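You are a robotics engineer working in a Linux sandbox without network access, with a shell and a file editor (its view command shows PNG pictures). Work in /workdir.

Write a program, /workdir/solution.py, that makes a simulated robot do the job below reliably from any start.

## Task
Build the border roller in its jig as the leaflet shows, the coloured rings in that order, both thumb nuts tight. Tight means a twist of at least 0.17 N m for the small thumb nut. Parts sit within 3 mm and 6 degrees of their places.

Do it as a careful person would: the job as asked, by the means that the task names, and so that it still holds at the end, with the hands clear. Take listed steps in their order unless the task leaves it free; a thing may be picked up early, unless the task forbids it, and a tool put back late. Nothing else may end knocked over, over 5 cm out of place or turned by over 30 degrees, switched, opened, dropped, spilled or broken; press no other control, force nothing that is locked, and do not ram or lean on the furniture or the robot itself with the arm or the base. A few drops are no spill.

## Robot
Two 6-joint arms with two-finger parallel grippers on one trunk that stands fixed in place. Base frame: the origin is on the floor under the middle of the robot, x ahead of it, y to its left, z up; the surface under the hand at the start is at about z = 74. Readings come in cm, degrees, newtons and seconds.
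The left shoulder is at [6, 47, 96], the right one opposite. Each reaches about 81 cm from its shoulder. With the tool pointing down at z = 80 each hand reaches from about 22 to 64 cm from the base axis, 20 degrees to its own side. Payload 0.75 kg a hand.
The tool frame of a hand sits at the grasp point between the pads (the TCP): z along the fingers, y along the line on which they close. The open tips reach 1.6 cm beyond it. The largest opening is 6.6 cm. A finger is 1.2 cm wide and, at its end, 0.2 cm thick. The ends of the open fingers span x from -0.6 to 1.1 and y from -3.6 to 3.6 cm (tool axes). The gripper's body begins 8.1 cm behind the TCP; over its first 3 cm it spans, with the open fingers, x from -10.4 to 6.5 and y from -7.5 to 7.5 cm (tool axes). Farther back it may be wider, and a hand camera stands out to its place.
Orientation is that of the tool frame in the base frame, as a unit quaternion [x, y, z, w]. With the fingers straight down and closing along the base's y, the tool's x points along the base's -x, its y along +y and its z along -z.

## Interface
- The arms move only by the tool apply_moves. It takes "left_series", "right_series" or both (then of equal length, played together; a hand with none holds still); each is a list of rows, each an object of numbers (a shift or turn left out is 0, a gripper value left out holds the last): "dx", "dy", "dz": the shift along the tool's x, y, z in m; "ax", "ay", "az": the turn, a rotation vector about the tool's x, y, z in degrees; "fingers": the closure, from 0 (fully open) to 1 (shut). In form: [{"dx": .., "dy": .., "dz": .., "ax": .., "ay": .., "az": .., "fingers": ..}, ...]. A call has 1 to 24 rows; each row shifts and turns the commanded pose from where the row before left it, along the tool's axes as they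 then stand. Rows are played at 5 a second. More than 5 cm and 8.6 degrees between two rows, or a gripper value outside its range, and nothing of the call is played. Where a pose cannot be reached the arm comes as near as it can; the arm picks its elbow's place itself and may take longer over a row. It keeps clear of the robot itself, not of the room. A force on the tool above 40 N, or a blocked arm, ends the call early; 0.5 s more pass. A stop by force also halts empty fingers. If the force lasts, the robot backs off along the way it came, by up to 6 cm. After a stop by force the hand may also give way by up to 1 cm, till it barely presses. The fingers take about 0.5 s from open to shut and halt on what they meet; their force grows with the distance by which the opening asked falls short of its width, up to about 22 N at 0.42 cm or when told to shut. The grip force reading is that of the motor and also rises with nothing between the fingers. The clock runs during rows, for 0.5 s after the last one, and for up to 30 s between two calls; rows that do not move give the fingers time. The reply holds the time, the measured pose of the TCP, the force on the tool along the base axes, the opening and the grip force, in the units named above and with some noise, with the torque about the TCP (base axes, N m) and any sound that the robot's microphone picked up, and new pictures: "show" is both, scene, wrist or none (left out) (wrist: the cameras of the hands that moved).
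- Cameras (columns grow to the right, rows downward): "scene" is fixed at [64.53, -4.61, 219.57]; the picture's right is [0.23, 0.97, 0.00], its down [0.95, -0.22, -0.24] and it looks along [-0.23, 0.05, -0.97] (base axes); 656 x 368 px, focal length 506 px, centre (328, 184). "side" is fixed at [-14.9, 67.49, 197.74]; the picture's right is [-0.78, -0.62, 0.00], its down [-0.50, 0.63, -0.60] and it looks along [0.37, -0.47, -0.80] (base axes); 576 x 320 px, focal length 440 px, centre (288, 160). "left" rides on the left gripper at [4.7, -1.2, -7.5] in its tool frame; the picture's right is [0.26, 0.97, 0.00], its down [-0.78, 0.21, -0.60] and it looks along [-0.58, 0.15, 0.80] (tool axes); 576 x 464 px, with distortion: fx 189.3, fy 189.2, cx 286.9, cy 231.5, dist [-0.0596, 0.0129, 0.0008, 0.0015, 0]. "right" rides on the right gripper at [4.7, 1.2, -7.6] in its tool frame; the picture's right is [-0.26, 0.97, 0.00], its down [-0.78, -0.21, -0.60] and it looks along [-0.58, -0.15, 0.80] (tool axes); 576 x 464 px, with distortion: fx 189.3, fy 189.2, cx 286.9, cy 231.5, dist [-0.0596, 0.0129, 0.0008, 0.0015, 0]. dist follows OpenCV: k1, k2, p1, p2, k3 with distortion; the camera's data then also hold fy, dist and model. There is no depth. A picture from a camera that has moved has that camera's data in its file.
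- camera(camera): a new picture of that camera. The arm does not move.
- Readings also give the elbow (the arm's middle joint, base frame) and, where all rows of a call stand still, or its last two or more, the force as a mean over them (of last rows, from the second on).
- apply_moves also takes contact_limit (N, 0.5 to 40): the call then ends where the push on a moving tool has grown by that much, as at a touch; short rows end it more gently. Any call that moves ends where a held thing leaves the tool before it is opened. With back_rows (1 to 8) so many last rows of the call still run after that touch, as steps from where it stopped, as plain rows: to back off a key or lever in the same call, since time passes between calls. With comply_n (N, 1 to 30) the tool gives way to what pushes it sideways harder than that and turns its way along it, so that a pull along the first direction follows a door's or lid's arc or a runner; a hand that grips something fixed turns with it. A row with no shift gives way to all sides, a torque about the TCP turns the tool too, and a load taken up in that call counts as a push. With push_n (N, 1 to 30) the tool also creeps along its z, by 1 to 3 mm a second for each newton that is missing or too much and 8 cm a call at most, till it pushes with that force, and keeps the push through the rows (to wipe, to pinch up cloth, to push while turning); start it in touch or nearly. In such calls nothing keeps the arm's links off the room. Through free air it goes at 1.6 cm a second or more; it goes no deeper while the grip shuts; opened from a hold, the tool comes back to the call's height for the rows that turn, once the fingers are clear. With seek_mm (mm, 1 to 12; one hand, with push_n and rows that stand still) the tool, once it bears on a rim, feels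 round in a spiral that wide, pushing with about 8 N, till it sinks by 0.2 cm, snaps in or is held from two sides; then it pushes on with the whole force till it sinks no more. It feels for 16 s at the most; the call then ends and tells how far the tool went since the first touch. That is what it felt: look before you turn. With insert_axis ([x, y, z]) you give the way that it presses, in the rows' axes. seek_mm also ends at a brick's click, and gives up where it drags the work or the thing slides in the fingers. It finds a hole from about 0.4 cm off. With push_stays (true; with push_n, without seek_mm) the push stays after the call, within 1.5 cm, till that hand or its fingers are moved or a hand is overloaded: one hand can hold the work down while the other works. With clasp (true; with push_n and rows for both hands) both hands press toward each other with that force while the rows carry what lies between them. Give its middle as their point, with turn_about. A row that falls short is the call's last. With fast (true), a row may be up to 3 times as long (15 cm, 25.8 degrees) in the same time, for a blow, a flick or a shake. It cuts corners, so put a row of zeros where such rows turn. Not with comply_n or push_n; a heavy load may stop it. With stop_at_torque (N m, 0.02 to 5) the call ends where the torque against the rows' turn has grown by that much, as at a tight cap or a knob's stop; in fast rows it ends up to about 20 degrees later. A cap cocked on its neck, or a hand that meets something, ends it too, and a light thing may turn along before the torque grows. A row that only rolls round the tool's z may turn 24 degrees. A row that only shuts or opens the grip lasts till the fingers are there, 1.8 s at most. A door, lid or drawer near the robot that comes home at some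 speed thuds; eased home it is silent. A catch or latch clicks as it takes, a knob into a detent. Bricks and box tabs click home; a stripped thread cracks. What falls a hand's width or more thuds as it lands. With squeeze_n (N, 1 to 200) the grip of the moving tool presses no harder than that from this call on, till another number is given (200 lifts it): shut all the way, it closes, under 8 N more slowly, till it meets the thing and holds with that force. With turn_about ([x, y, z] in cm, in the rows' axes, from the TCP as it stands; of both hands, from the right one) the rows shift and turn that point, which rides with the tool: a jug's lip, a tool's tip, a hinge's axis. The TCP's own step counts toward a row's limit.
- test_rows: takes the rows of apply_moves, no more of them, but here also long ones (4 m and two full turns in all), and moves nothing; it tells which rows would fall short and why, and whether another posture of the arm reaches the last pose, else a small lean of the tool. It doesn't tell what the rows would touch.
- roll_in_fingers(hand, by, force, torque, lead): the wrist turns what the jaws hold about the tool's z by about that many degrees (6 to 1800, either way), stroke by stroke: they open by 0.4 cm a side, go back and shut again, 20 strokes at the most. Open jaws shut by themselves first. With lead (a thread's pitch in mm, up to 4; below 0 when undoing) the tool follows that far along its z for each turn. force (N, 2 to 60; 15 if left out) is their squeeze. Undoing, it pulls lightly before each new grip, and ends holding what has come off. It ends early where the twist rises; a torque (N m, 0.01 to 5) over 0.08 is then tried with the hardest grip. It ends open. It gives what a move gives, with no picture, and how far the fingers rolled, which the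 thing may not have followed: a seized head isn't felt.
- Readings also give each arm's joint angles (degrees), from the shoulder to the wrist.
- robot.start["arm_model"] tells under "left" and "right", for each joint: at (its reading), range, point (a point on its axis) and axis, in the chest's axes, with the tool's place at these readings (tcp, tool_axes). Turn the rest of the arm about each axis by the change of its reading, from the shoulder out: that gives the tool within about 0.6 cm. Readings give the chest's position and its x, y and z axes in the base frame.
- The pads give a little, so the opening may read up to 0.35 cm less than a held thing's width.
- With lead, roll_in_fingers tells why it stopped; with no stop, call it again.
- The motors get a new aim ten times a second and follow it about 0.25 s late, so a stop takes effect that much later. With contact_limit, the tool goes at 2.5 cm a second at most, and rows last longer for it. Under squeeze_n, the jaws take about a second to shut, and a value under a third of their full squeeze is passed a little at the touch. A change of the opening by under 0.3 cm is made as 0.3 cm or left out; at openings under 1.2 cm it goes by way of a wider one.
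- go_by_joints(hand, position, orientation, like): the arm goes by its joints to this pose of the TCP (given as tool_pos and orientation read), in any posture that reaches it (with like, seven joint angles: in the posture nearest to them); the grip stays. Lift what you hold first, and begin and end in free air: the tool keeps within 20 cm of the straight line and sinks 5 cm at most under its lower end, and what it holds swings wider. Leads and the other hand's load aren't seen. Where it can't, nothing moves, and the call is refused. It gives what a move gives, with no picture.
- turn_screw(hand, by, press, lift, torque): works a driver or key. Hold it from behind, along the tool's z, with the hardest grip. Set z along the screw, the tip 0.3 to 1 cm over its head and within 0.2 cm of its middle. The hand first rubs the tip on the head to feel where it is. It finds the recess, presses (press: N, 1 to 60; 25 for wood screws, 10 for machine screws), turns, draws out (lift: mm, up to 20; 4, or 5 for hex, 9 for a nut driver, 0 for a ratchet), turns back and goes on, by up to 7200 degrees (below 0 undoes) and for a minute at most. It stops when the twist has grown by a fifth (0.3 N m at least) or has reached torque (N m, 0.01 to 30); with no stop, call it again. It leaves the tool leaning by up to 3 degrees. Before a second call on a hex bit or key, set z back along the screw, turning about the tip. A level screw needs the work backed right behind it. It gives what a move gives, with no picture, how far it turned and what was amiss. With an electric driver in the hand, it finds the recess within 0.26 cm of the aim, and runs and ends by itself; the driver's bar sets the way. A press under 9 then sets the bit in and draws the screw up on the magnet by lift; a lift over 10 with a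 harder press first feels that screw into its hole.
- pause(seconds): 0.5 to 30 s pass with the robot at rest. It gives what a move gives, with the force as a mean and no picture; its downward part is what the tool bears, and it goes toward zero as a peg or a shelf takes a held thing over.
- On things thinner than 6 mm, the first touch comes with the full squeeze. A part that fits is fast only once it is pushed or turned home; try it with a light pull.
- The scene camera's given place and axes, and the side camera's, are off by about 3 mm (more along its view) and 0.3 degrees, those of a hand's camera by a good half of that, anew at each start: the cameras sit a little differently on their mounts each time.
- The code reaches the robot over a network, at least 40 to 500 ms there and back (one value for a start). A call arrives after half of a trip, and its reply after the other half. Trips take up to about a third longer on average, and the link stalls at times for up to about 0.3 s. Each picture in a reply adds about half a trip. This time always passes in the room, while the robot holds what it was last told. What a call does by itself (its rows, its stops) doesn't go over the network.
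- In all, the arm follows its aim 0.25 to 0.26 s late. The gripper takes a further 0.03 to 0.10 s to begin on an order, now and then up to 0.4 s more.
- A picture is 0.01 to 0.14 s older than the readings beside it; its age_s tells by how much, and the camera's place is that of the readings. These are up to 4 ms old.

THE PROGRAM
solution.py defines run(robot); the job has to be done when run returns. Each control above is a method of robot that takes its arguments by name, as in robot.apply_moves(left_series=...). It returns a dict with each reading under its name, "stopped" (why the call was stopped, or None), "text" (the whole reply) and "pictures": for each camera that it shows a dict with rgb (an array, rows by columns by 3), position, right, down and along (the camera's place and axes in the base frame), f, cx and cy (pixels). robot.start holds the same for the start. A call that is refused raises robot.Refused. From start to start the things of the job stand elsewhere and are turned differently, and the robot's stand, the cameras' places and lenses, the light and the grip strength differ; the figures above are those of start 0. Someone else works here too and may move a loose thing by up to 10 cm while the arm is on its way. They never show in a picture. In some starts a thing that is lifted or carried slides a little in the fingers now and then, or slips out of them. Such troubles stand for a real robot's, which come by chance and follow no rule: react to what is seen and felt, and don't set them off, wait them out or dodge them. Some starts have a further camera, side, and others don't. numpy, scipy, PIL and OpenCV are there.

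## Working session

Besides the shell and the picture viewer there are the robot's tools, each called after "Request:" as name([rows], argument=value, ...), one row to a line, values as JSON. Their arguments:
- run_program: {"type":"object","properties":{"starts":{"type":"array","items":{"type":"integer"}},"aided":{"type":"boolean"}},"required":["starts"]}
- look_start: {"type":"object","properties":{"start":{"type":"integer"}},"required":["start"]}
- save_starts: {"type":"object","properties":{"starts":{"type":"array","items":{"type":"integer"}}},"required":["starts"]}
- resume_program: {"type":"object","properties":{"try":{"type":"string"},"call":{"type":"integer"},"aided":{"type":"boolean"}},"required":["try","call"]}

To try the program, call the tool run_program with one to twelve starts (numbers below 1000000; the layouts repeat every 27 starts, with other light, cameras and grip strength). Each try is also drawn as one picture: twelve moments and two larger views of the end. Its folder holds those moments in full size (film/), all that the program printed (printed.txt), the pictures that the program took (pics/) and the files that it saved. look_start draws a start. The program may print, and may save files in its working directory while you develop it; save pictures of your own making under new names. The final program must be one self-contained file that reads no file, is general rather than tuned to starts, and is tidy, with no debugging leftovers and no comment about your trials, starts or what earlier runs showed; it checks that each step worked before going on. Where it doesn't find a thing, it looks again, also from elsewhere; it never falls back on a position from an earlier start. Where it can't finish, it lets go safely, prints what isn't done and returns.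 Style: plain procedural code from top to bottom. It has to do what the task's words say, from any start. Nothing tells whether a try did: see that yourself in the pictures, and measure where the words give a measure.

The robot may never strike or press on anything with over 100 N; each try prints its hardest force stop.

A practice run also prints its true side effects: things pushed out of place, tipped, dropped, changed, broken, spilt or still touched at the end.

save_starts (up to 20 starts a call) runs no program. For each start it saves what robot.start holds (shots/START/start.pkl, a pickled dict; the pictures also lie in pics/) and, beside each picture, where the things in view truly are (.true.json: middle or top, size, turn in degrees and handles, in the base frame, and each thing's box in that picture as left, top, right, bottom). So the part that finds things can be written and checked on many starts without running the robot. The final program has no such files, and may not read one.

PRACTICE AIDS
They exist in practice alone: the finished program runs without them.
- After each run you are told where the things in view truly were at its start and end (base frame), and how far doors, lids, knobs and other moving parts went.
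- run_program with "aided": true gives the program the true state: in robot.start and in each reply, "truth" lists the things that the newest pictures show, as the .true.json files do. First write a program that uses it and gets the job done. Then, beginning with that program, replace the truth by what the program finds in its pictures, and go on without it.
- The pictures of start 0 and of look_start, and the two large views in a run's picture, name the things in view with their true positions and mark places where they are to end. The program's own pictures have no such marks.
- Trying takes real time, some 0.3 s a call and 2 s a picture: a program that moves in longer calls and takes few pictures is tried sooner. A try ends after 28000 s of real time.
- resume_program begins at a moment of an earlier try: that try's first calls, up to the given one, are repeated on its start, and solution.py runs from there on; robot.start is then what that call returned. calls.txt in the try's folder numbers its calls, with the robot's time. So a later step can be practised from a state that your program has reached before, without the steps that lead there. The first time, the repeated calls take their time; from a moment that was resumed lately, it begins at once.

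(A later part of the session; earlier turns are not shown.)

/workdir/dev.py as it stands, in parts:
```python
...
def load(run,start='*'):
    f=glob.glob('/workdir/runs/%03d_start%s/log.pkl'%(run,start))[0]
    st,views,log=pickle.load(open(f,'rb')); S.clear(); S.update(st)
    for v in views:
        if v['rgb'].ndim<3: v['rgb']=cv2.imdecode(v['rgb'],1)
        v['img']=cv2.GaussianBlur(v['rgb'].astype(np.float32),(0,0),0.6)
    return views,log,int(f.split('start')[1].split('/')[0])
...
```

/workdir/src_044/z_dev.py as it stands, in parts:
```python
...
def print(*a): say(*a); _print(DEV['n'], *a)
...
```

Request:
run_program(starts=[50,51,52,53,54,56,57,58,62,64,66,67])

```text
start 50: the program ran to its end; ended at 1625 s after 850 calls; force stops 0; side effects: none; picture: runs/044_start50/film.png
truly, at the start (base frame, cm): white bush middle [32.0, 11.7, 75.3], turned -36.0 degrees; square core middle [57.6, 17.7, 79.1], turned -92.0 degrees; black bar ring middle [42.4, 36.0, 75.3], turned -53.0 degrees; red dot ring middle [34.2, -10.5, 75.4], turned -5.0 degrees; yellow diamond ring middle [31.9, 30.2, 75.4], turned 167.0 degrees; green leaf ring middle [63.7, -26.5, 75.4], turned 20.0 degrees; yellow diamond ring middle [56.2, 31.7, 75.4], turned -47.0 degrees; red dot ring middle [48.7, 17.4, 75.4], turned -101.0 degrees; black bar ring middle [35.3, -18.6, 75.3], turned 52.0 degrees; end disc middle [55.8, -31.7, 75.3], turned 48.0 degrees; white bush middle [33.8, 4.6, 75.3], turned 32.0 degrees; blue side plate middle [55.5, -21.5, 76.0], turned -90.0 degrees; small thumb nut middle [42.0, -6.9, 75.6], turned -168.0 degrees; small thumb nut middle [34.5, -4.1, 75.6], turned 85.0 degrees; blue roller frame middle [49.5, 0.4, 81.4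], turned -90.0 degrees; roller work board middle [46.0, 4.0, 76.0], turned -90.0 degrees
truly, at the end (base frame, cm): white bush middle [49.7, 8.2, 85.2], turned -104.0 degrees; square core middle [49.7, 8.2, 80.5], turned -134.0 degrees; black bar ring middle [49.7, 8.2, 77.1], turned 139.0 degrees; red dot ring middle [49.7, 8.2, 78.0], turned 47.0 degrees; yellow diamond ring middle [49.7, 8.2, 81.6], turned 46.0 degrees; green leaf ring middle [49.7, 8.2, 80.3], turned 46.0 degrees; yellow diamond ring middle [49.7, 8.2, 79.0], turned -133.0 degrees; red dot ring middle [49.6, 8.2, 82.6], turned -134.0 degrees; black bar ring middle [49.7, 8.3, 83.5], turned 46.0 degrees; end disc middle [49.7, 8.2, 84.3], turned 44.0 degrees; white bush middle [49.7, 8.2, 75.9], turned 23.0 degrees; blue side plate middle [49.7, 5.9, 86.0], turned -93.0 degrees; small thumb nut middle [49.7, 8.2, 87.0], turned 150.0 degrees; small thumb nut middle [49.5, 3.5, 87.0], turned 90.0 degrees
Setback: the fingers missed the nut
The roller is built and both nuts are tight.

start 51: the program ran to its end; ended at 1520 s after 766 calls; force stops 0; side effects: none; picture: runs/044_start51/film.png
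truly, at the start (base frame, cm): white bush middle [31.3, 3.7, 75.3], turned -86.0 degrees; square core middle [54.5, 12.5, 79.1], turned -90.0 degrees; black bar ring middle [46.0, 27.6, 75.3], turned -61.0 degrees; red dot ring middle [60.8, -13.1, 75.4], turned -35.0 degrees; yellow diamond ring middle [36.0, 21.5, 75.4], turned -64.0 degrees; green leaf ring middle [37.8, -30.2, 75.7], turned 177.0 degrees; yellow diamond ring middle [60.8, 20.7, 75.4], turned -86.0 degrees; red dot ring middle [44.5, 12.5, 75.4], turned -25.0 degrees; black bar ring middle [45.4, -22.3, 75.3], turned -25.0 degrees; end disc middle [46.8, -38.4, 75.3], turned -26.0 degrees; white bush middle [59.0, -0.9, 75.3], turned -166.0 degrees; blue side plate middle [55.5, -26.5, 76.0], turned -90.0 degrees; small thumb nut middle [43.6, -11.2, 75.6], turned -18.0 degrees; small thumb nut middle [37.5, -17.8, 75.6], turned -5.0 degrees; blue roller frame middle [49.5, -4.6, 81.4], turned -90.0 degrees; roller work board middle [46.0, -1.0, 76.0], turned -90.0 degrees
truly, at the end (base frame, cm): white bush middle [49.9, 3.2, 75.9], turned -120.0 degrees; square core middle [49.9, 3.2, 80.5], turned -69.0 degrees; black bar ring middle [49.9, 3.2, 77.1], turned -161.0 degrees; red dot ring middle [49.9, 3.2, 82.6], turned -69.0 degrees; yellow diamond ring middle [49.9, 3.2, 81.6], turned -160.0 degrees; green leaf ring middle [49.9, 3.2, 80.3], turned -160.0 degrees; yellow diamond ring middle [49.9, 3.2, 79.0], turned -160.0 degrees; red dot ring middle [49.9, 3.2, 78.0], turned -69.0 degrees; black bar ring middle [49.9, 3.2, 83.5], turned -69.0 degrees; end disc middle [49.9, 3.2, 84.3], turned 111.0 degrees; white bush middle [49.9, 3.2, 85.2], turned 167.0 degrees; blue side plate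 middle [49.8, 0.8, 86.0], turned -93.0 degrees; small thumb nut middle [49.7, -1.5, 87.0], turned -51.0 degrees; small thumb nut middle [49.9, 3.2, 87.0], turned -149.0 degrees
Setback: the core is not where it was
The roller is built and both nuts are tight.

start 52: the program ran to its end; ended at 1579 s after 736 calls; force stops 0; side effects: none; picture: runs/044_start52/film.png
truly, at the start (base frame, cm): white bush middle [30.3, 6.7, 75.3], turned -107.0 degrees; square core middle [53.9, 8.9, 79.1], turned -174.0 degrees; black bar ring middle [43.5, 32.6, 75.3], turned 14.0 degrees; red dot ring middle [43.4, -11.8, 75.4], turned -88.0 degrees; yellow diamond ring middle [31.0, 22.1, 75.4], turned 116.0 degrees; green leaf ring middle [36.0, -38.8, 75.7], turned 140.0 degrees; yellow diamond ring middle [63.3, 25.2, 75.1], turned -89.0 degrees; red dot ring middle [43.9, 9.8, 75.4], turned -106.0 degrees; black bar ring middle [37.8, -23.4, 75.3], turned -150.0 degrees; end disc middle [48.3, -38.7, 75.3], turned -108.0 degrees; white bush middle [36.5, 1.0, 75.3], turned -90.0 degrees; blue side plate middle [55.5, -26.5, 76.0], turned -90.0 degrees; small thumb nut middle [33.0, -4.1, 75.6], turned -35.0 degrees; small thumb nut middle [58.1, 1.8, 75.6], turned -22.0 degrees; blue roller frame middle [49.5, -4.6, 81.4], turned -90.0 degrees; roller work board middle [46.0, -1.0, 76.0], turned -90.0 degrees
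truly, at the end (base frame, cm): white bush middle [49.8, 3.5, 85.2], turned -172.0 degrees; square core middle [49.9, 3.5, 80.5], turned -146.0 degrees; black bar ring middle [49.9, 3.5, 77.1], turned 35.0 degrees; red dot ring middle [49.9, 3.5, 82.6], turned 34.0 degrees; yellow diamond ring middle [49.8, 3.5, 79.0], turned 35.0 degrees; green leaf ring middle [49.8, 3.5, 80.3], turned -146.0 degrees; yellow diamond ring middle [49.9, 3.6, 81.6], turned -146.0 degrees; red dot ring middle [49.8, 3.5, 78.0], turned -55.0 degrees; black bar ring middle [49.9, 3.5, 83.5], turned -56.0 degrees; end disc middle [49.9, 3.5, 84.3], turned 34.0 degrees; white bush middle [49.9, 3.5, 75.9], turned -60.0 degrees; blue side plate middle [49.8, 1.1, 86.0], turned -92.0 degrees; small thumb nut middle [49.9, 3.5, 87.0], turned -37.0 degrees; small thumb nut middle [49.7, -1.2, 87.0], turned 42.0 degrees
Setback: the side plate has slipped in the right hand
The roller is built and both nuts are tight.

start 53: the program ran to its end; ended at 1490 s after 681 calls; force stops 0; side effects: none; picture: runs/044_start53/film.png
truly, at the start (base frame, cm): white bush middle [32.6, -22.0, 75.3], turned -131.0 degrees; square core middle [61.1, 9.6, 79.1], turned -65.0 degrees; black bar ring middle [46.9, 36.1, 75.3], turned -18.0 degrees; red dot ring middle [62.3, -6.1, 75.3], turned -46.0 degrees; yellow diamond ring middle [33.9, 22.3, 75.4], turned -29.0 degrees; green leaf ring middle [31.5, -38.2, 75.7], turned 9.0 degrees; yellow diamond ring middle [60.8, 25.4, 75.4], turned 22.0 degrees; red dot ring middle [52.6, 10.2, 75.4], turned 0.0 degrees; black bar ring middle [41.4, -15.4, 75.3], turned 125.0 degrees; end disc middle [40.3, -34.5, 75.3], turned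 -168.0 degrees; white bush middle [47.0, -24.0, 75.3], turned 176.0 degrees; blue side plate middle [55.5, -26.5, 76.0], turned -90.0 degrees; small thumb nut middle [35.0, -12.2, 75.6], turned -2.0 degrees; small thumb nut middle [43.2, -8.0, 75.6], turned 149.0 degrees; blue roller frame middle [49.5, -4.6, 81.4], turned -90.0 degrees; roller work board middle [46.0, -1.0, 76.0], turned -90.0 degrees
truly, at the end (base frame, cm): white bush middle [49.8, 3.2, 75.9], turned -118.0 degrees; square core middle [49.7, 3.1, 80.5], turned -54.0 degrees; black bar ring middle [49.7, 3.1, 77.1], turned 37.0 degrees; red dot ring middle [49.7, 3.2, 82.6], turned -54.0 degrees; yellow diamond ring middle [49.8, 3.2, 81.6], turned -145.0 degrees; green leaf ring middle [49.7, 3.2, 80.3], turned 126.0 degrees; yellow diamond ring middle [49.8, 3.1, 79.0], turned -54.0 degrees; red dot ring middle [49.8, 3.1, 78.0], turned -54.0 degrees; black bar ring middle [49.8, 3.1, 83.5], turned -144.0 degrees; end disc middle [49.7, 3.1, 84.3], turned -54.0 degrees; white bush middle [49.7, 3.1, 85.2], turned 122.0 degrees; blue side plate middle [49.6, 0.7, 86.0], turned -92.0 degrees; small thumb nut middle [49.5, -1.5, 87.0], turned -3.0 degrees; small thumb nut middle [49.7, 3.2, 87.0], turned 135.0 degrees
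The roller is built and both nuts are tight.

start 54: the program ran to its end; ended at 1364 s after 637 calls; force stops 0; side effects: none; picture: runs/044_start54/film.png
truly, at the start (base frame, cm): white bush middle [25.6, 6.1, 75.3], turned 26.0 degrees; square core middle [54.8, 15.2, 79.1], turned -169.0 degrees; black bar ring middle [37.7, 40.0, 75.3], turned -55.0 degrees; red dot ring middle [43.1, -15.4, 75.4], turned 57.0 degrees; yellow diamond ring middle [35.1, 30.1, 75.4], turned -162.0 degrees; green leaf ring middle [40.4, -31.3, 75.7], turned -88.0 degrees; yellow diamond ring middle [55.3, 24.4, 75.4], turned 161.0 degrees; red dot ring middle [44.1, 19.2, 75.4], turned 109.0 degrees; black bar ring middle [52.2, -4.3, 75.3], turned -5.0 degrees; end disc middle [55.1, -29.5, 75.3], turned -5.0 degrees; white bush middle [30.4, -6.0, 75.3], turned 118.0 degrees; blue side plate middle [50.5, -21.5, 76.0], turned -90.0 degrees; small thumb nut middle [36.7, -7.1, 75.6], turned 26.0 degrees; small thumb nut middle [51.9, -14.0, 75.6], turned -4.0 degrees; blue roller frame middle [44.5, 0.4, 81.4], turned -90.0 degrees; roller work board middle [41.0, 4.0, 76.0], turned -90.0 degrees
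truly, at the end (base frame, cm): white bush middle [44.7, 8.2, 85.2], turned 120.0 degrees; square core middle [44.7, 8.2, 80.5], turned -159.0 degrees; black bar ring middle [44.7, 8.1, 83.5], turned -68.0 degrees; red dot ring middle [44.7, 8.1, 82.6], turned 21.0 degrees; yellow diamond ring middle [44.7, 8.2, 81.6], turned 112.0 degrees; green leaf ring middle [44.7, 8.1, 80.3], turned 22.0 degrees; yellow diamond ring middle [44.6, 8.2, 79.0], turned 111.0 degrees; red dot ring middle [44.6, 8.2, 78.0], turned 112.0 degrees; black bar ring middle [44.7, 8.2, 77.1], turned -68.0 degrees; end disc middle [44.7, 8.1, 84.3], turned 111.0 degrees; white bush middle [44.8, 8.1, 75.9], turned 123.0 degrees; blue side plate middle [44.6, 5.8, 86.0], turned -92.0 degrees; small thumb nut middle [44.5, 3.4, 87.0], turned 22.0 degrees; small thumb nut middle [44.7, 8.1, 87.0], turned 26.0 degrees
The roller is built and both nuts are tight.

start 56: the program ran to its end; ended at 1581 s after 762 calls; force stops 0; side effects: none; picture: runs/044_start56/film.png
truly, at the start (base frame, cm): white bush middle [27.6, -3.5, 75.3], turned -98.0 degrees; square core middle [47.5, 17.9, 79.1], turned -177.0 degrees; black bar ring middle [41.8, 42.2, 75.3], turned -108.0 degrees; red dot ring middle [58.1, -10.6, 75.1], turned -3.0 degrees; yellow diamond ring middle [28.5, 24.9, 75.4], turned 71.0 degrees; green leaf ring middle [28.3, -23.0, 75.7], turned 86.0 degrees; yellow diamond ring middle [52.4, 25.8, 75.4], turned -71.0 degrees; red dot ring middle [39.5, 17.5, 75.4], turned -25.0 degrees; black bar ring middle [37.2, -12.0, 75.3], turned -102.0 degrees; end disc middle [35.1, -31.0, 75.3], turned -164.0 degrees; white bush middle [51.9, 7.9,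 75.3], turned 79.0 degrees; blue side plate middle [50.5, -21.5, 76.0], turned -90.0 degrees; small thumb nut middle [29.6, 2.5, 75.6], turned -169.0 degrees; small thumb nut middle [40.2, -4.4, 75.6], turned 2.0 degrees; blue roller frame middle [44.5, 0.4, 81.4], turned -90.0 degrees; roller work board middle [41.0, 4.0, 76.0], turned -90.0 degrees
truly, at the end (base frame, cm): white bush middle [44.9, 8.1, 75.9], turned -80.0 degrees; square core middle [44.8, 8.0, 80.5], turned 129.0 degrees; black bar ring middle [44.8, 8.1, 83.5], turned 129.0 degrees; red dot ring middle [44.8, 8.1, 82.6], turned -51.0 degrees; yellow diamond ring middle [44.8, 8.1, 81.6], turned -52.0 degrees; green leaf ring middle [44.8, 8.1, 80.3], turned 130.0 degrees; yellow diamond ring middle [44.8, 8.1, 79.0], turned 130.0 degrees; red dot ring middle [44.8, 8.0, 78.0], turned -141.0 degrees; black bar ring middle [44.8, 8.1, 77.1], turned -139.0 degrees; end disc middle [44.8, 8.1, 84.3], turned -51.0 degrees; white bush middle [44.8, 8.1, 85.2], turned 145.0 degrees; blue side plate middle [44.7, 5.7, 86.0], turned -93.0 degrees; small thumb nut middle [44.9, 8.1, 87.0], turned 121.0 degrees; small thumb nut middle [44.7, 3.4, 87.0], turned -43.0 degrees
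The roller is built and both nuts are tight.

start 57: the program ran to its end; ended at 1848 s after 966 calls; force stops 0; side effects: none; picture: runs/044_start57/film.png
truly, at the start (base frame, cm): white bush middle [33.5, -16.4, 74.4], turned -54.0 degrees; square core middle [59.5, 12.5, 79.1], turned -90.0 degrees; black bar ring middle [53.2, 33.5, 75.3], turned -165.0 degrees; red dot ring middle [64.5, -17.2, 75.4], turned -126.0 degrees; yellow diamond ring middle [37.7, 24.0, 75.4], turned -4.0 degrees; green leaf ring middle [37.9, -32.4, 75.7], turned -87.0 degrees; yellow diamond ring middle [59.4, 20.7, 75.4], turned 139.0 degrees; red dot ring middle [48.2, 11.2, 75.4], turned -3.0 degrees; black bar ring middle [38.4, -7.7, 75.3], turned -145.0 degrees; end disc middle [47.7, -35.1, 75.3], turned -56.0 degrees; white bush middle [62.4, 3.0, 75.3], turned 69.0 degrees; blue side plate middle [60.5, -26.5, 76.0], turned -90.0 degrees; small thumb nut middle [47.9, -19.3, 75.6], turned 59.0 degrees; small thumb nut middle [53.6, -20.5, 75.6], turned 127.0 degrees; blue roller frame middle [54.5, -4.6, 81.4], turned -90.0 degrees; roller work board middle [51.0, -1.0, 76.0], turned -90.0 degrees
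truly, at the end (base frame, cm): white bush middle [57.7, 1.4, 75.9], turned 20.0 degrees; square core middle [57.7, 1.4, 80.5], turned -98.0 degrees; black bar ring middle [57.7, 1.5, 83.5], turned 172.0 degrees; red dot ring middle [57.6, 1.5, 82.6], turned -98.0 degrees; yellow diamond ring middle [57.6, 1.4, 81.6], turned 82.0 degrees; green leaf ring middle [57.7, 1.4, 80.3], turned -98.0 degrees; yellow diamond ring middle [57.7, 1.5, 79.0], turned 172.0 degrees; red dot ring middle [57.6, 1.4, 78.0], turned -8.0 degrees; black bar ring middle [57.7, 1.4, 77.1], turned -98.0 degrees; end disc middle [57.6, 1.5, 84.3], turned 82.0 degrees; white bush middle [57.7, 1.4, 85.2], turned 109.0 degrees; blue side plate middle [57.4, -0.9, 86.0], turned -94.0 degrees; small thumb nut middle [57.7, 1.5, 87.0], turned -62.0 degrees; small thumb nut middle [57.3, -3.2, 87.0], turned 151.0 degrees
Setback: the fingers missed the nut
Setback: a pose is beyond the reach of the left arm
Setback: the left arm did not get there: stopped in row 15 (left hand): the held thing left the tool; the commanded pose is now the measured one
Setback: a pose is beyond the reach of the left arm
The roller is built and both nuts are tight.

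start 58: the program ran to its end; ended at 1662 s after 829 calls; force stops 0; side effects: none; picture: runs/044_start58/film.png
truly, at the start (base frame, cm): white bush middle [34.6, 24.1, 75.0], turned 159.0 degrees; square core middle [59.9, 10.7, 79.1], turned 11.0 degrees; black bar ring middle [51.4, 36.8, 75.3], turned -48.0 degrees; red dot ring middle [53.1, -18.9, 75.4], turned -64.0 degrees; yellow diamond ring middle [37.3, 18.0, 75.4], turned -167.0 degrees; green leaf ring middle [36.6, -36.6, 75.7], turned -32.0 degrees; yellow diamond ring middle [66.0, 21.0, 75.4], turned 169.0 degrees; red dot ring middle [50.7, 11.4, 75.4], turned 154.0 degrees; black bar ring middle [38.7, -18.5, 75.3], turned 113.0 degrees; end disc middle [55.3, -34.3, 75.3], turned 9.0 degrees; white bush middle [66.0, -18.0, 75.3], turned 149.0 degrees; blue side plate middle [60.5, -26.5, 76.0], turned -90.0 degrees; small thumb nut middle [45.7, -9.3, 75.6], turned -134.0 degrees; small thumb nut middle [66.4, -11.7, 75.6], turned -44.0 degrees; blue roller frame middle [54.5, -4.6, 81.4], turned -90.0 degrees; roller work board middle [51.0, -1.0, 76.0], turned -90.0 degrees
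truly, at the end (base frame, cm): white bush middle [55.0, 3.3, 75.9], turned -33.0 degrees; square core middle [55.0, 3.3, 80.5], turned 55.0 degrees; black bar ring middle [55.0, 3.4, 77.1], turned -126.0 degrees; red dot ring middle [55.0, 3.4, 82.6], turned -36.0 degrees; yellow diamond ring middle [55.0, 3.4, 81.6], turned -126.0 degrees; green leaf ring middle [55.0, 3.3, 80.3], turned 54.0 degrees; yellow diamond ring middle [55.0, 3.3, 79.0], turned 144.0 degrees; red dot ring middle [55.0, 3.4, 78.0], turned 144.0 degrees; black bar ring middle [54.9, 3.4, 83.5], turned 145.0 degrees; end disc middle [54.9, 3.3, 84.3], turned -35.0 degrees; white bush middle [55.0, 3.3, 85.2], turned 166.0 degrees; blue side plate middle [54.9, 0.9, 86.0], turned -93.0 degrees; small thumb nut middle [54.7, -1.4, 87.0], turned -122.0 degrees; small thumb nut middle [54.9, 3.3, 87.0], turned -63.0 degrees
Setback: the red ring is not where it was
Setback: the fingers missed the nut
Setback: the nut is out of reach
Setback: the nut is out of reach
Setback: the nut is out of reach
Setback: the fingers missed the nut
Setback: the nut is out of reach
Setback: the nut is out of reach
Setback: the nut is out of reach
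Setback: the nut is out of reach
Setback: the nut is out of reach
Setback: the nut is out of reach
Setback: the nut is out of reach
Setback: the nut is out of reach
Setback: the nut is out of reach
Setback: the nut is out of reach
Setback: the nut is out of reach
Setback: the nut is out of reach
Setback: the nut is out of reach
Setback: the nut is out of reach
Setback: the nut is out of reach
Setback: the nut is out of reach
Setback: the nut is out of reach
Setback: the nut is out of reach
Setback: the nut is out of reach
Setback: the nut is out of reach
Setback: the nut is out of reach
Setback: the nut is out of reach
Setback: the nut is out of reach
Setback: the nut is out of reach
Setback: the nut is out of reach
Setback: the nut is out of reach
Setback: the nut is out of reach
The roller is built and both nuts are tight.

start 62: the program ran to its end; ended at 1772 s after 903 calls; force stops 0; side effects: none; picture: runs/044_start62/film.png
truly, at the start (base frame, cm): white bush middle [28.8, -5.6, 74.4], turned 24.0 degrees; square core middle [61.0, 8.5, 79.1], turned -168.0 degrees; black bar ring middle [47.3, 33.1, 75.3], turned -17.0 degrees; red dot ring middle [57.2, -12.9, 75.4], turned -23.0 degrees; yellow diamond ring middle [40.1, 25.6, 75.4], turned 2.0 degrees; green leaf ring middle [33.2, -38.2, 75.7], turned -37.0 degrees; yellow diamond ring middle [60.9, 21.2, 75.4], turned 136.0 degrees; red dot ring middle [44.5, 12.5, 75.4], turned -25.0 degrees; black bar ring middle [35.2, -18.8, 75.3], turned 72.0 degrees; end disc middle [41.5, -31.2, 75.3], turned -5.0 degrees; white bush middle [43.5, -19.5, 75.3], turned -145.0 degrees; blue side plate middle [55.5, -26.5, 76.0], turned -90.0 degrees; small thumb nut middle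 [43.7, -12.3, 75.6], turned 76.0 degrees; small thumb nut middle [33.2, 0.1, 75.6], turned 69.0 degrees; blue roller frame middle [49.5, -4.6, 81.4], turned -90.0 degrees; roller work board middle [46.0, -1.0, 76.0], turned -90.0 degrees
truly, at the end (base frame, cm): white bush middle [50.0, 3.1, 85.2], turned -172.0 degrees; square core middle [50.1, 3.1, 80.5], turned -142.0 degrees; black bar ring middle [50.1, 3.2, 77.1], turned -142.0 degrees; red dot ring middle [50.0, 3.1, 82.6], turned -52.0 degrees; yellow diamond ring middle [50.1, 3.1, 81.6], turned -142.0 degrees; green leaf ring middle [50.0, 3.1, 80.3], turned -52.0 degrees; yellow diamond ring middle [50.0, 3.1, 79.0], turned 128.0 degrees; red dot ring middle [50.0, 3.1, 78.0], turned -52.0 degrees; black bar ring middle [50.1, 3.1, 83.5], turned 38.0 degrees; end disc middle [50.1, 3.2, 84.3], turned -52.0 degrees; white bush middle [50.0, 3.1, 75.9], turned -120.0 degrees; blue side plate middle [49.9, 0.7, 86.0], turned -93.0 degrees; small thumb nut middle [50.0, 3.1, 87.0], turned 56.0 degrees; small thumb nut middle [49.8, -1.6, 87.0], turned 27.0 degrees
Setback: the end disc is not where it was
Setback: the bush has moved
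Setback: the bush has moved
The roller is built and both nuts are tight.

start 64: the program ran to its end; ended at 1858 s after 875 calls; force stops 0; side effects: none; picture: runs/044_start64/film.png
truly, at the start (base frame, cm): white bush middle [30.8, 7.0, 75.3], turned 23.0 degrees; square core middle [52.5, 16.3, 79.1], turned 140.0 degrees; black bar ring middle [45.3, 38.5, 75.3], turned 79.0 degrees; red dot ring middle [33.9, -0.7, 75.4], turned -137.0 degrees; yellow diamond ring middle [30.1, 27.4, 75.4], turned -19.0 degrees; green leaf ring middle [43.2, -32.9, 75.7], turned 50.0 degrees; yellow diamond ring middle [63.2, 24.5, 75.1], turned 87.0 degrees; red dot ring middle [44.9, 15.1, 75.4], turned -168.0 degrees; black bar ring middle [59.5, -3.7, 75.3], turned -112.0 degrees; end disc middle [33.2, -33.9, 75.3], turned -138.0 degrees; white bush middle [49.8, -19.8, 75.3], turned -37.0 degrees; blue side plate middle [55.5, -21.5, 76.0], turned -90.0 degrees; small thumb nut middle [56.4, 4.1, 75.6], turned -108.0 degrees; small thumb nut middle [38.8, -8.4, 75.6], turned -118.0 degrees; blue roller frame middle [49.5, 0.4, 81.4], turned -90.0 degrees; roller work board middle [46.0, 4.0, 76.0], turned -90.0 degrees
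truly, at the end (base frame, cm): white bush middle [49.7, 8.1, 75.9], turned 69.0 degrees; square core middle [49.7, 8.2, 80.5], turned -134.0 degrees; black bar ring middle [49.8, 8.2, 77.1], turned 46.0 degrees; red dot ring middle [49.8, 8.2, 78.0], turned -134.0 degrees; yellow diamond ring middle [49.7, 8.2, 81.6], turned 46.0 degrees; green leaf ring middle [49.8, 8.1, 80.3], turned 46.0 degrees; yellow diamond ring middle [49.8, 8.2, 79.0], turned -44.0 degrees; red dot ring middle [49.7, 8.2, 82.6], turned -134.0 degrees; black bar ring middle [49.7, 8.2, 83.5], turned -134.0 degrees; end disc middle [49.7, 8.3, 84.3], turned -44.0 degrees; white bush middle [49.7, 8.2, 85.2], turned 53.0 degrees; blue side plate middle [49.7, 5.8, 86.0], turned -92.0 degrees; small thumb nut middle [49.8, 8.1, 87.0], turned -125.0 degrees; small thumb nut middle [49.6, 3.5, 87.0], turned -139.0 degrees
Setback: the nut is not where it was
Setback: the nut has slipped in the left hand
The roller is built and both nuts are tight.

start 66: the program ran to its end; ended at 1711 s after 899 calls; force stops 0; side effects: none; picture: runs/044_start66/film.png
truly, at the start (base frame, cm): white bush middle [28.2, 28.6, 74.4], turned -162.0 degrees; square core middle [61.3, 10.6, 79.1], turned 156.0 degrees; black bar ring middle [43.9, 36.3, 75.3], turned 147.0 degrees; red dot ring middle [57.8, -16.7, 75.4], turned 58.0 degrees; yellow diamond ring middle [39.1, 22.2, 75.4], turned -85.0 degrees; green leaf ring middle [36.5, -33.5, 75.7], turned -30.0 degrees; yellow diamond ring middle [62.7, 21.6, 75.2], turned 90.0 degrees; red dot ring middle [46.5, 14.1, 75.4], turned 131.0 degrees; black bar ring middle [61.7, -6.1, 75.3], turned -78.0 degrees; end disc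 middle [53.5, -34.2, 75.3], turned -10.0 degrees; white bush middle [36.5, 1.0, 75.3], turned -90.0 degrees; blue side plate middle [55.5, -26.5, 76.0], turned -90.0 degrees; small thumb nut middle [34.1, -3.3, 75.6], turned 101.0 degrees; small thumb nut middle [47.3, -23.6, 75.6], turned -110.0 degrees; blue roller frame middle [49.5, -4.6, 81.4], turned -90.0 degrees; roller work board middle [46.0, -1.0, 76.0], turned -90.0 degrees
truly, at the end (base frame, cm): white bush middle [49.8, 3.2, 85.2], turned -177.0 degrees; square core middle [49.8, 3.2, 80.5], turned 130.0 degrees; black bar ring middle [49.8, 3.2, 77.1], turned 131.0 degrees; red dot ring middle [49.8, 3.2, 82.6], turned 40.0 degrees; yellow diamond ring middle [49.8, 3.2, 79.0], turned -50.0 degrees; green leaf ring middle [49.8, 3.3, 80.3], turned 40.0 degrees; yellow diamond ring middle [49.8, 3.2, 81.6], turned -50.0 degrees; red dot ring middle [49.8, 3.2, 78.0], turned 130.0 degrees; black bar ring middle [49.8, 3.3, 83.5], turned -50.0 degrees; end disc middle [49.8, 3.2, 84.3], turned 130.0 degrees; white bush middle [49.8, 3.2, 75.9], turned -59.0 degrees; blue side plate middle [49.8, 0.9, 86.0], turned -93.0 degrees; small thumb nut middle [49.7, -1.5, 87.0], turned 122.0 degrees; small thumb nut middle [49.8, 3.2, 87.0], turned -33.0 degrees
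Setback: the yellow ring is not where it was
Setback: the fingers missed the black ring
Setback: the fingers missed the nut
The roller is built and both nuts are tight.

start 67: the program ran to its end; ended at 1507 s after 740 calls; force stops 0; side effects: none; picture: runs/044_start67/film.png
truly, at the start (base frame, cm): white bush middle [28.0, -11.7, 74.4], turned 18.0 degrees; square core middle [54.5, 12.5, 79.1], turned -90.0 degrees; black bar ring middle [46.3, 36.4, 75.3], turned -154.0 degrees; red dot ring middle [45.0, -20.0, 75.4], turned -77.0 degrees; yellow diamond ring middle [34.4, 24.9, 75.4], turned 160.0 degrees; green leaf ring middle [50.0, -36.2, 75.7], turned 89.0 degrees; yellow diamond ring middle [57.5, 21.5, 75.4], turned 151.0 degrees; red dot ring middle [44.5, 12.5, 75.4], turned -25.0 degrees; black bar ring middle [35.4, -20.9, 75.3], turned 78.0 degrees; end disc middle [49.1, -28.2, 75.3], turned 72.0 degrees; white bush middle [36.5, -2.0, 75.3], turned -33.0 degrees; blue side plate middle [55.5, -26.5, 76.0], turned -90.0 degrees; small thumb nut middle [64.4, -19.8, 74.7], turned -113.0 degrees; small thumb nut middle [40.9, -8.4, 75.6], turned -115.0 degrees; blue roller frame middle [49.5, -4.6, 81.4], turned -90.0 degrees; roller work board middle [46.0, -1.0, 76.0], turned -90.0 degrees
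truly, at the end (base frame, cm): white bush middle [50.5, 3.4, 85.2], turned -133.0 degrees; square core middle [50.5, 3.4, 80.5], turned -133.0 degrees; black bar ring middle [50.5, 3.4, 77.1], turned -135.0 degrees; red dot ring middle [50.5, 3.3, 82.6], turned 47.0 degrees; yellow diamond ring middle [50.5, 3.4, 81.6], turned 47.0 degrees; green leaf ring middle [50.5, 3.3, 80.3], turned -133.0 degrees; yellow diamond ring middle [50.5, 3.4, 79.0], turned 45.0 degrees; red dot ring middle [50.5, 3.4, 78.0], turned -135.0 degrees; black bar ring middle [50.5, 3.3, 83.5], turned 47.0 degrees; end disc middle [50.5, 3.3, 84.3], turned 47.0 degrees; white bush middle [50.5, 3.4, 75.9], turned -43.0 degrees; blue side plate middle [50.3, 1.0, 86.0], turned -93.0 degrees; small thumb nut middle [50.5, 3.4, 87.0], turned -158.0 degrees; small thumb nut middle [50.3, -1.3, 87.0], turned -122.0 degrees
Setback: the fingers missed the black ring
Setback: the fingers missed the nut
Setback: the fingers missed the nut
The roller is built and both nuts are tight.
```

```bash
cd /workdir; cmp solution.py solution_044.py && echo same; ls runs | tail -14; ls runs/044_start57; cat runs/044_start57/printed.txt | tail; grep -n -i "left the tool\|stopped" runs/044_start57/calls.txt | cut -c1-220 | head; sed -n 1,5p runs/044_start57/calls.txt | cut -c1-250
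```

```text
same
043_start40
043_start41
044_start50
044_start51
044_start52
044_start53
044_start54
044_start56
044_start57
044_start58
044_start62
044_start64
044_start66
044_start67
calls.txt
film
film.png
pics
printed.txt
solution.py
Setback: the fingers missed the nut
Setback: a pose is beyond the reach of the left arm
Setback: the left arm did not get there: stopped in row 15 (left hand): the held thing left the tool; the commanded pose is now the measured one
Setback: a pose is beyond the reach of the left arm
The roller is built and both nuts are tight.
1 0.8 s go_by_joints
2 1.7 s go_by_joints
3 6.1 s apply_moves
4 9.1 s apply_moves
5 9.2 s camera
```

View /workdir/runs/044_start57/film.png

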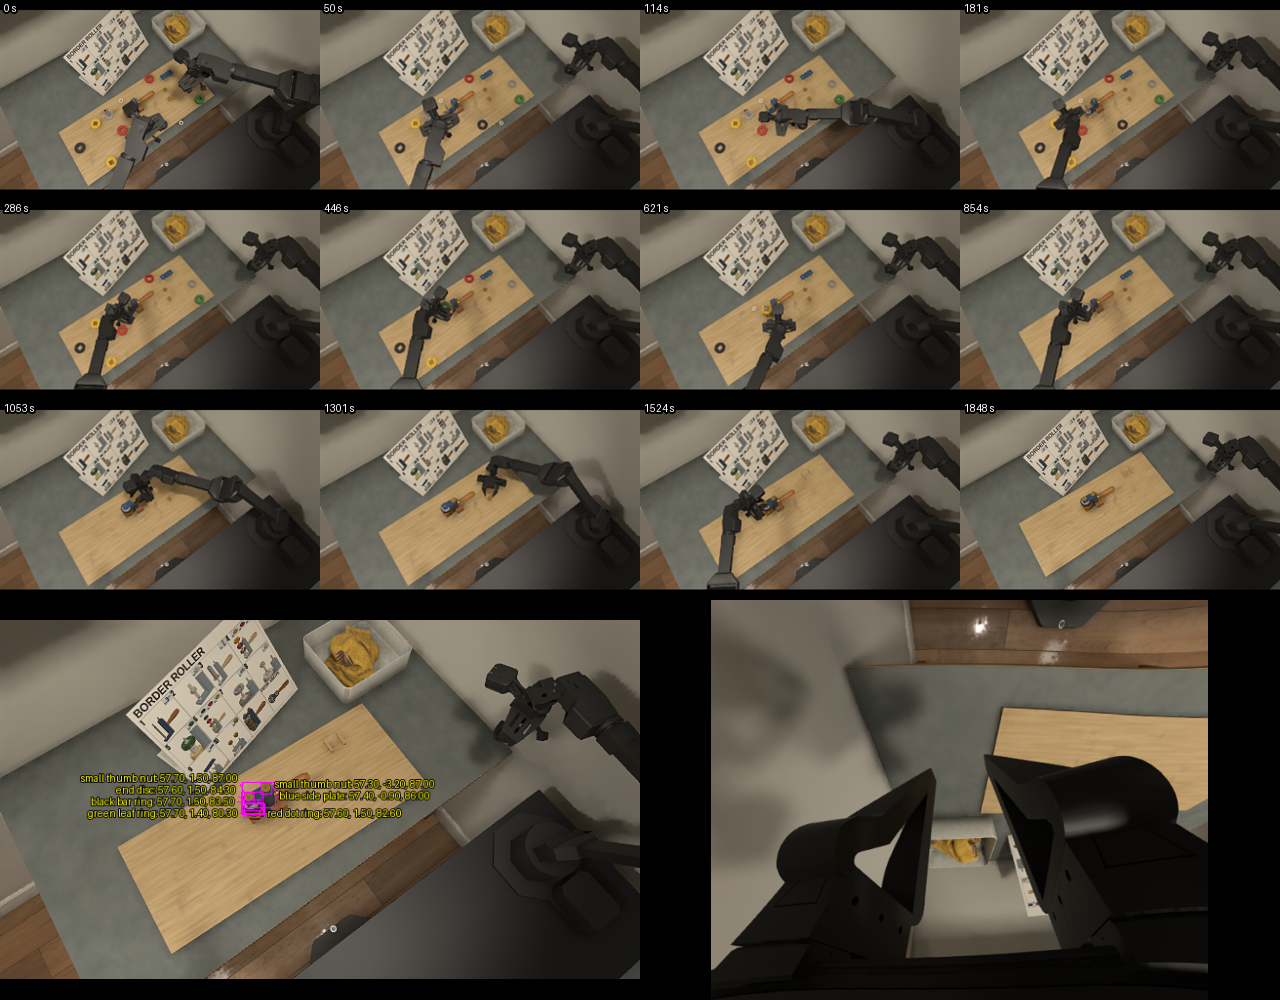

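View /workdir/runs/044_start58/film.png

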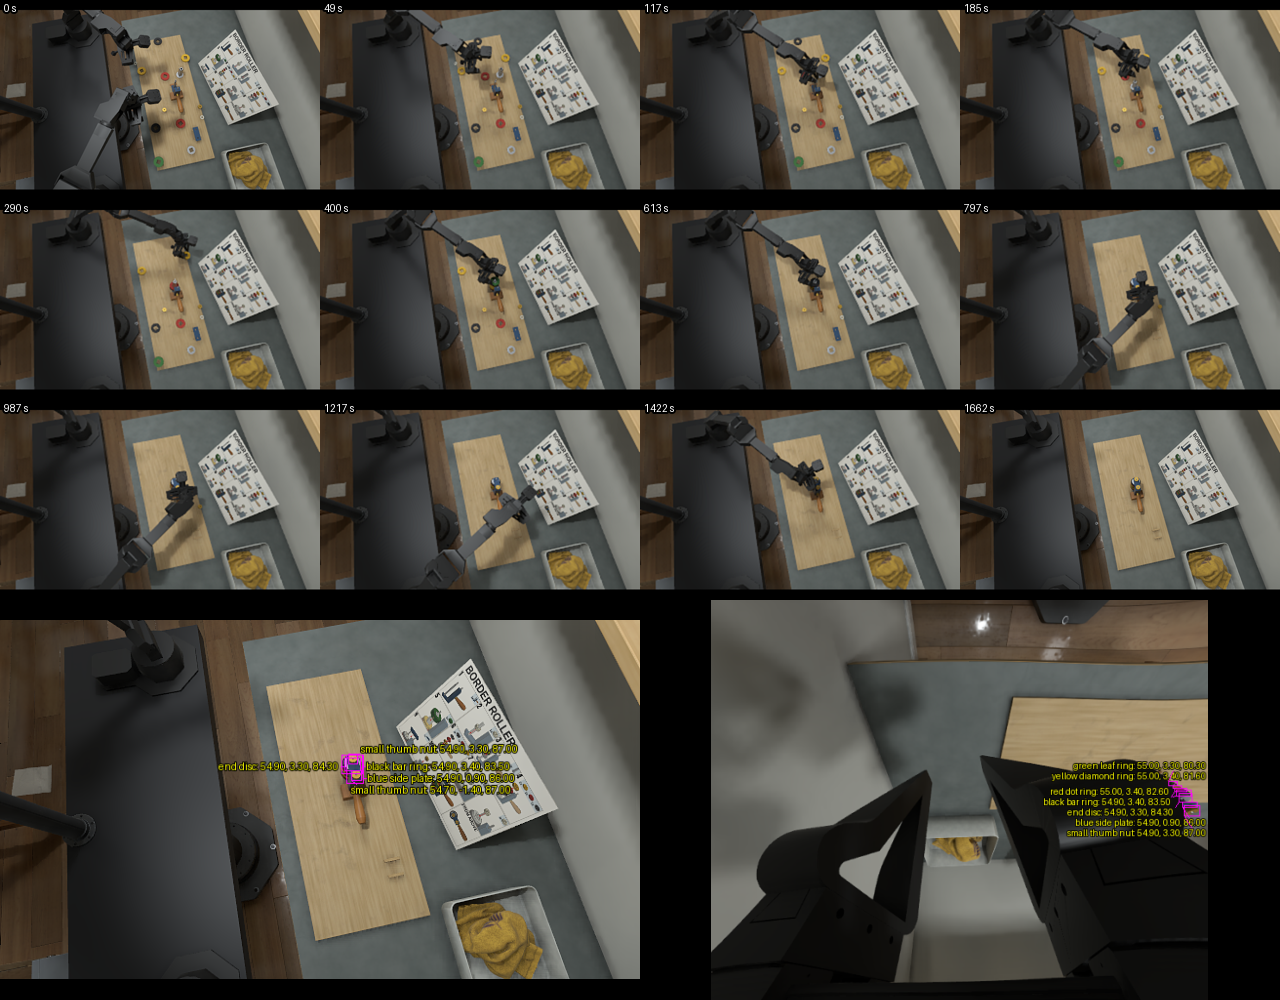

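```bash
cd /workdir; awk '$2>1380 && $2<1700' runs/044_start57/calls.txt | awk '{printf "%s:%s:%s ", $1,$2,substr($4,1,2)} END{print ""}' | fold -w 220; ls runs/044_start57/pics | grep png | tail -62 | tr '\n' ' '; cat mos.py | head -30; python - <<'E'
import json
print(json.load(open(sorted(__import__('glob').glob('/workdir/runs/044_start57/pics/*.json'))[-1])))
E
```

```text
720:1381.4:ap 721:1382.7:ap 722:1386.7:ap 723:1387.6:ap 724:1388.6:ap 725:1389.8:ap 726:1393.9:ap 727:1395.1:ap 728:1399.1:ap 729:1400.3:ap 730:1404.4:ap 731:1405.6:ap 732:1410.0:ap 733:1412.6:ap 734:1413.9:ap 735:1417.9
:ap 736:1419.3:ap 737:1423.3:ap 738:1424.5:ap 739:1428.6:ap 740:1429.8:ap 741:1434.0:ap 742:1435.2:ap 743:1439.2:ap 744:1440.4:ap 745:1444.9:ap 746:1447.1:ap 747:1448.3:ap 748:1452.4:ap 749:1453.6:ap 750:1457.6:ap 751:14
58.8:ap 752:1462.9:ap 753:1463.9:ap 754:1467.9:ap 755:1469.2:ap 756:1473.2:ap 757:1474.5:ap 758:1478.9:ap 759:1481.0:ap 760:1482.2:ap 761:1486.2:ap 762:1487.3:ap 763:1491.3:ap 764:1492.3:ap 765:1493.1:ap 766:1494.4:ap 76
7:1498.4:ap 768:1499.6:ap 769:1503.7:ap 770:1504.7:ap 771:1505.9:ap 772:1510.1:ap 773:1511.7:ap 774:1516.1:ap 775:1518.2:ap 776:1519.2:ap 777:1520.4:ap 778:1524.3:ap 779:1525.3:ap 780:1529.3:ap 781:1530.3:ap 782:1531.2:a
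p 783:1532.4:ap 784:1536.4:ap 785:1537.8:ap 786:1541.9:ap 787:1543.0:ap 788:1544.0:ap 789:1545.2:ap 790:1549.4:ap 791:1550.6:ap 792:1555.0:ap 793:1557.0:ap 794:1557.9:ap 795:1559.1:ap 796:1560.3:ap 797:1562.2:ap 798:1563
.6:go 799:1565.4:ap 800:1566.9:ap 801:1567.9:ap 802:1568.9:ap 803:1569.9:ap 804:1571.2:ap 805:1572.5:ap 806:1573.5:ap 807:1574.5:ap 808:1575.5:ap 809:1579.4:ap 810:1581.0:ap 811:1582.2:ap 812:1585.8:ap 813:1587.1:ap 814:
1590.5:ap 815:1591.7:ap 816:1595.3:ap 817:1596.6:ap 818:1600.1:ap 819:1601.4:ap 820:1605.0:ap 821:1606.2:ap 822:1610.0:ap 823:1612.1:ap 824:1612.9:ap 825:1614.1:ap 826:1617.8:ap 827:1619.0:ap 828:1622.5:ap 829:1623.7:ap 
830:1627.3:ap 831:1628.6:ap 832:1632.0:ap 833:1633.0:ap 834:1634.0:ap 835:1635.3:ap 836:1638.9:ap 837:1639.9:ap 838:1643.9:ap 839:1646.0:ap 840:1646.9:ap 841:1648.1:ap 842:1651.8:ap 843:1652.8:ap 844:1656.4:ap 845:1657.3
:ap 846:1658.4:ap 847:1659.6:ap 848:1663.2:ap 849:1664.5:ap 850:1667.9:ap 851:1668.9:ap 852:1670.1:ap 853:1673.7:ap 854:1675.0:ap 855:1678.8:ap 856:1681.0:ap 857:1682.2:ap 858:1683.5:ap 859:1684.5:ap 860:1685.6:ap 861:16
86.7:ap 862:1687.7:ap 863:1688.9:ap 864:1689.9:ap 865:1690.9:ap 866:1692.0:ap 867:1693.0:ap 868:1696.8:ap 869:1698.9:ap 870:1699.7:ap 
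487_left.png 492_left.png 493_left.png 498_left.png 506_left.png 508_left.png 510_right.png 512_right.png 519_right.png 520_right.png 529_right.png 532_right.png 533_right.png 535_right.png 539_right.png 540_right.png 542_right.png 547_right.png 548_right.png 558_right.png 561_right.png 562_right.png 576_right.png 593_right.png 605_right.png 618_right.png 631_right.png 643_right.png 656_right.png 668_right.png 682_right.png 697_right.png 711_right.png 715_right.png 723_right.png 725_right.png 727_right.png 736_right.png 738_right.png 747_right.png 755_right.png 757_right.png 759_left.png 774_left.png 790_left.png 803_left.png 817_left.png 833_left.png 852_left.png 857_left.png 869_left.png 883_left.png 899_left.png 916_left.png 930_left.png 944_left.png 950_left.png 957_left.png 968_left.png 979_left.png 988_left.png 998_left.png import sys,cv2,numpy as np
# usage: mos.py out cols scale files...
out,cols,sc=sys.argv[1],int(sys.argv[2]),float(sys.argv[3])
ims=[]
for f in sys.argv[4:]:
    crop=None
    if ':' in f: f,c=f.split(':'); crop=[int(v) for v in c.split(',')]
    im=cv2.imread(f)
    if crop: im=im[crop[1]:crop[3],crop[0]:crop[2]]
    im=cv2.resize(im,None,fx=sc,fy=sc,interpolation=cv2.INTER_CUBIC if sc>1 else cv2.INTER_AREA)
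    cv2.putText(im,f.split('/')[-1][:-4],(4,16),0,0.5,(0,255,255),1)
    ims.append(im)
H=max(i.shape[0] for i in ims);W=max(i.shape[1] for i in ims)
ims=[cv2.copyMakeBorder(i,0,H-i.shape[0],0,W-i.shape[1],0) for i in ims]
while len(ims)%cols: ims.append(ims[0]*0)
cv2.imwrite(out,np.vstack([np.hstack(ims[r:r+cols]) for r in range(0,len(ims),cols)]))
{'position': [49.92, 3.77, 91.03], 'right': [0.1772, 0.9812, -0.0755], 'down': [0.3089, 0.0174, 0.9509], 'along': [0.9344, -0.1918, -0.3001], 'f': 189.3, 'cx': 286.9, 'cy': 231.5, 'fy': 189.2, 'dist': [-0.0596, 0.0129, 0.0008, 0.0015, 0], 'model': 'radial', 'age_s': 0.036}
```

```bash
cd /workdir/runs/044_start57/pics; python /workdir/mos.py /workdir/v/a.png 4 0.6 757_right.png 759_left.png 774_left.png 790_left.png 803_left.png 817_left.png 833_left.png 852_left.png 857_left.png 869_left.png 883_left.png 998_left.png; for f in 759 774 790 803 817 833 852 857 869 883 899 916 930 944 950 957 968 979 988 998; do python -c "
import json;d=json.load(open('${f}_left.json'));print($f,d['position'],d['along'])"; done
```

```text
759 [46.6, 1.77, 94.84] [0.9367, 0.2345, -0.2602]
774 [46.81, 1.84, 91.81] [0.9373, 0.2379, -0.2547]
790 [46.81, 1.77, 91.98] [0.9392, 0.2318, -0.2534]
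803 [47.04, 1.76, 91.91] [0.9389, 0.2312, -0.2554]
817 [47.29, 1.58, 91.95] [0.9394, 0.2325, -0.2518]
833 [47.47, 1.28, 91.99] [0.9387, 0.2329, -0.2543]
852 [47.41, 1.32, 91.53] [0.9373, 0.2347, -0.2573]
857 [47.57, 1.59, 94.23] [0.9485, 0.1499, -0.2791]
869 [47.89, 1.69, 91.56] [0.9534, 0.1532, -0.2602]
883 [47.7, 1.82, 91.61] [0.9527, 0.1538, -0.2622]
899 [48.08, 1.66, 91.57] [0.9519, 0.1547, -0.2643]
916 [48.44, 1.33, 91.67] [0.9534, 0.1563, -0.2579]
930 [48.49, 1.15, 91.37] [0.9523, 0.1586, -0.2605]
944 [48.43, 1.49, 91.46] [0.9531, 0.1484, -0.2636]
950 [48.55, 1.31, 90.94] [0.9501, 0.1576, -0.2695]
957 [48.07, 2.31, 96.05] [0.9626, 0.0667, -0.2626]
968 [49.09, 1.52, 91.84] [0.9627, 0.0628, -0.263]
979 [49.76, 3.59, 94.91] [0.9367, -0.1873, -0.2956]
988 [50.05, 3.85, 91.04] [0.934, -0.1896, -0.3029]
998 [49.92, 3.77, 91.03] [0.9344, -0.1918, -0.3001]
```

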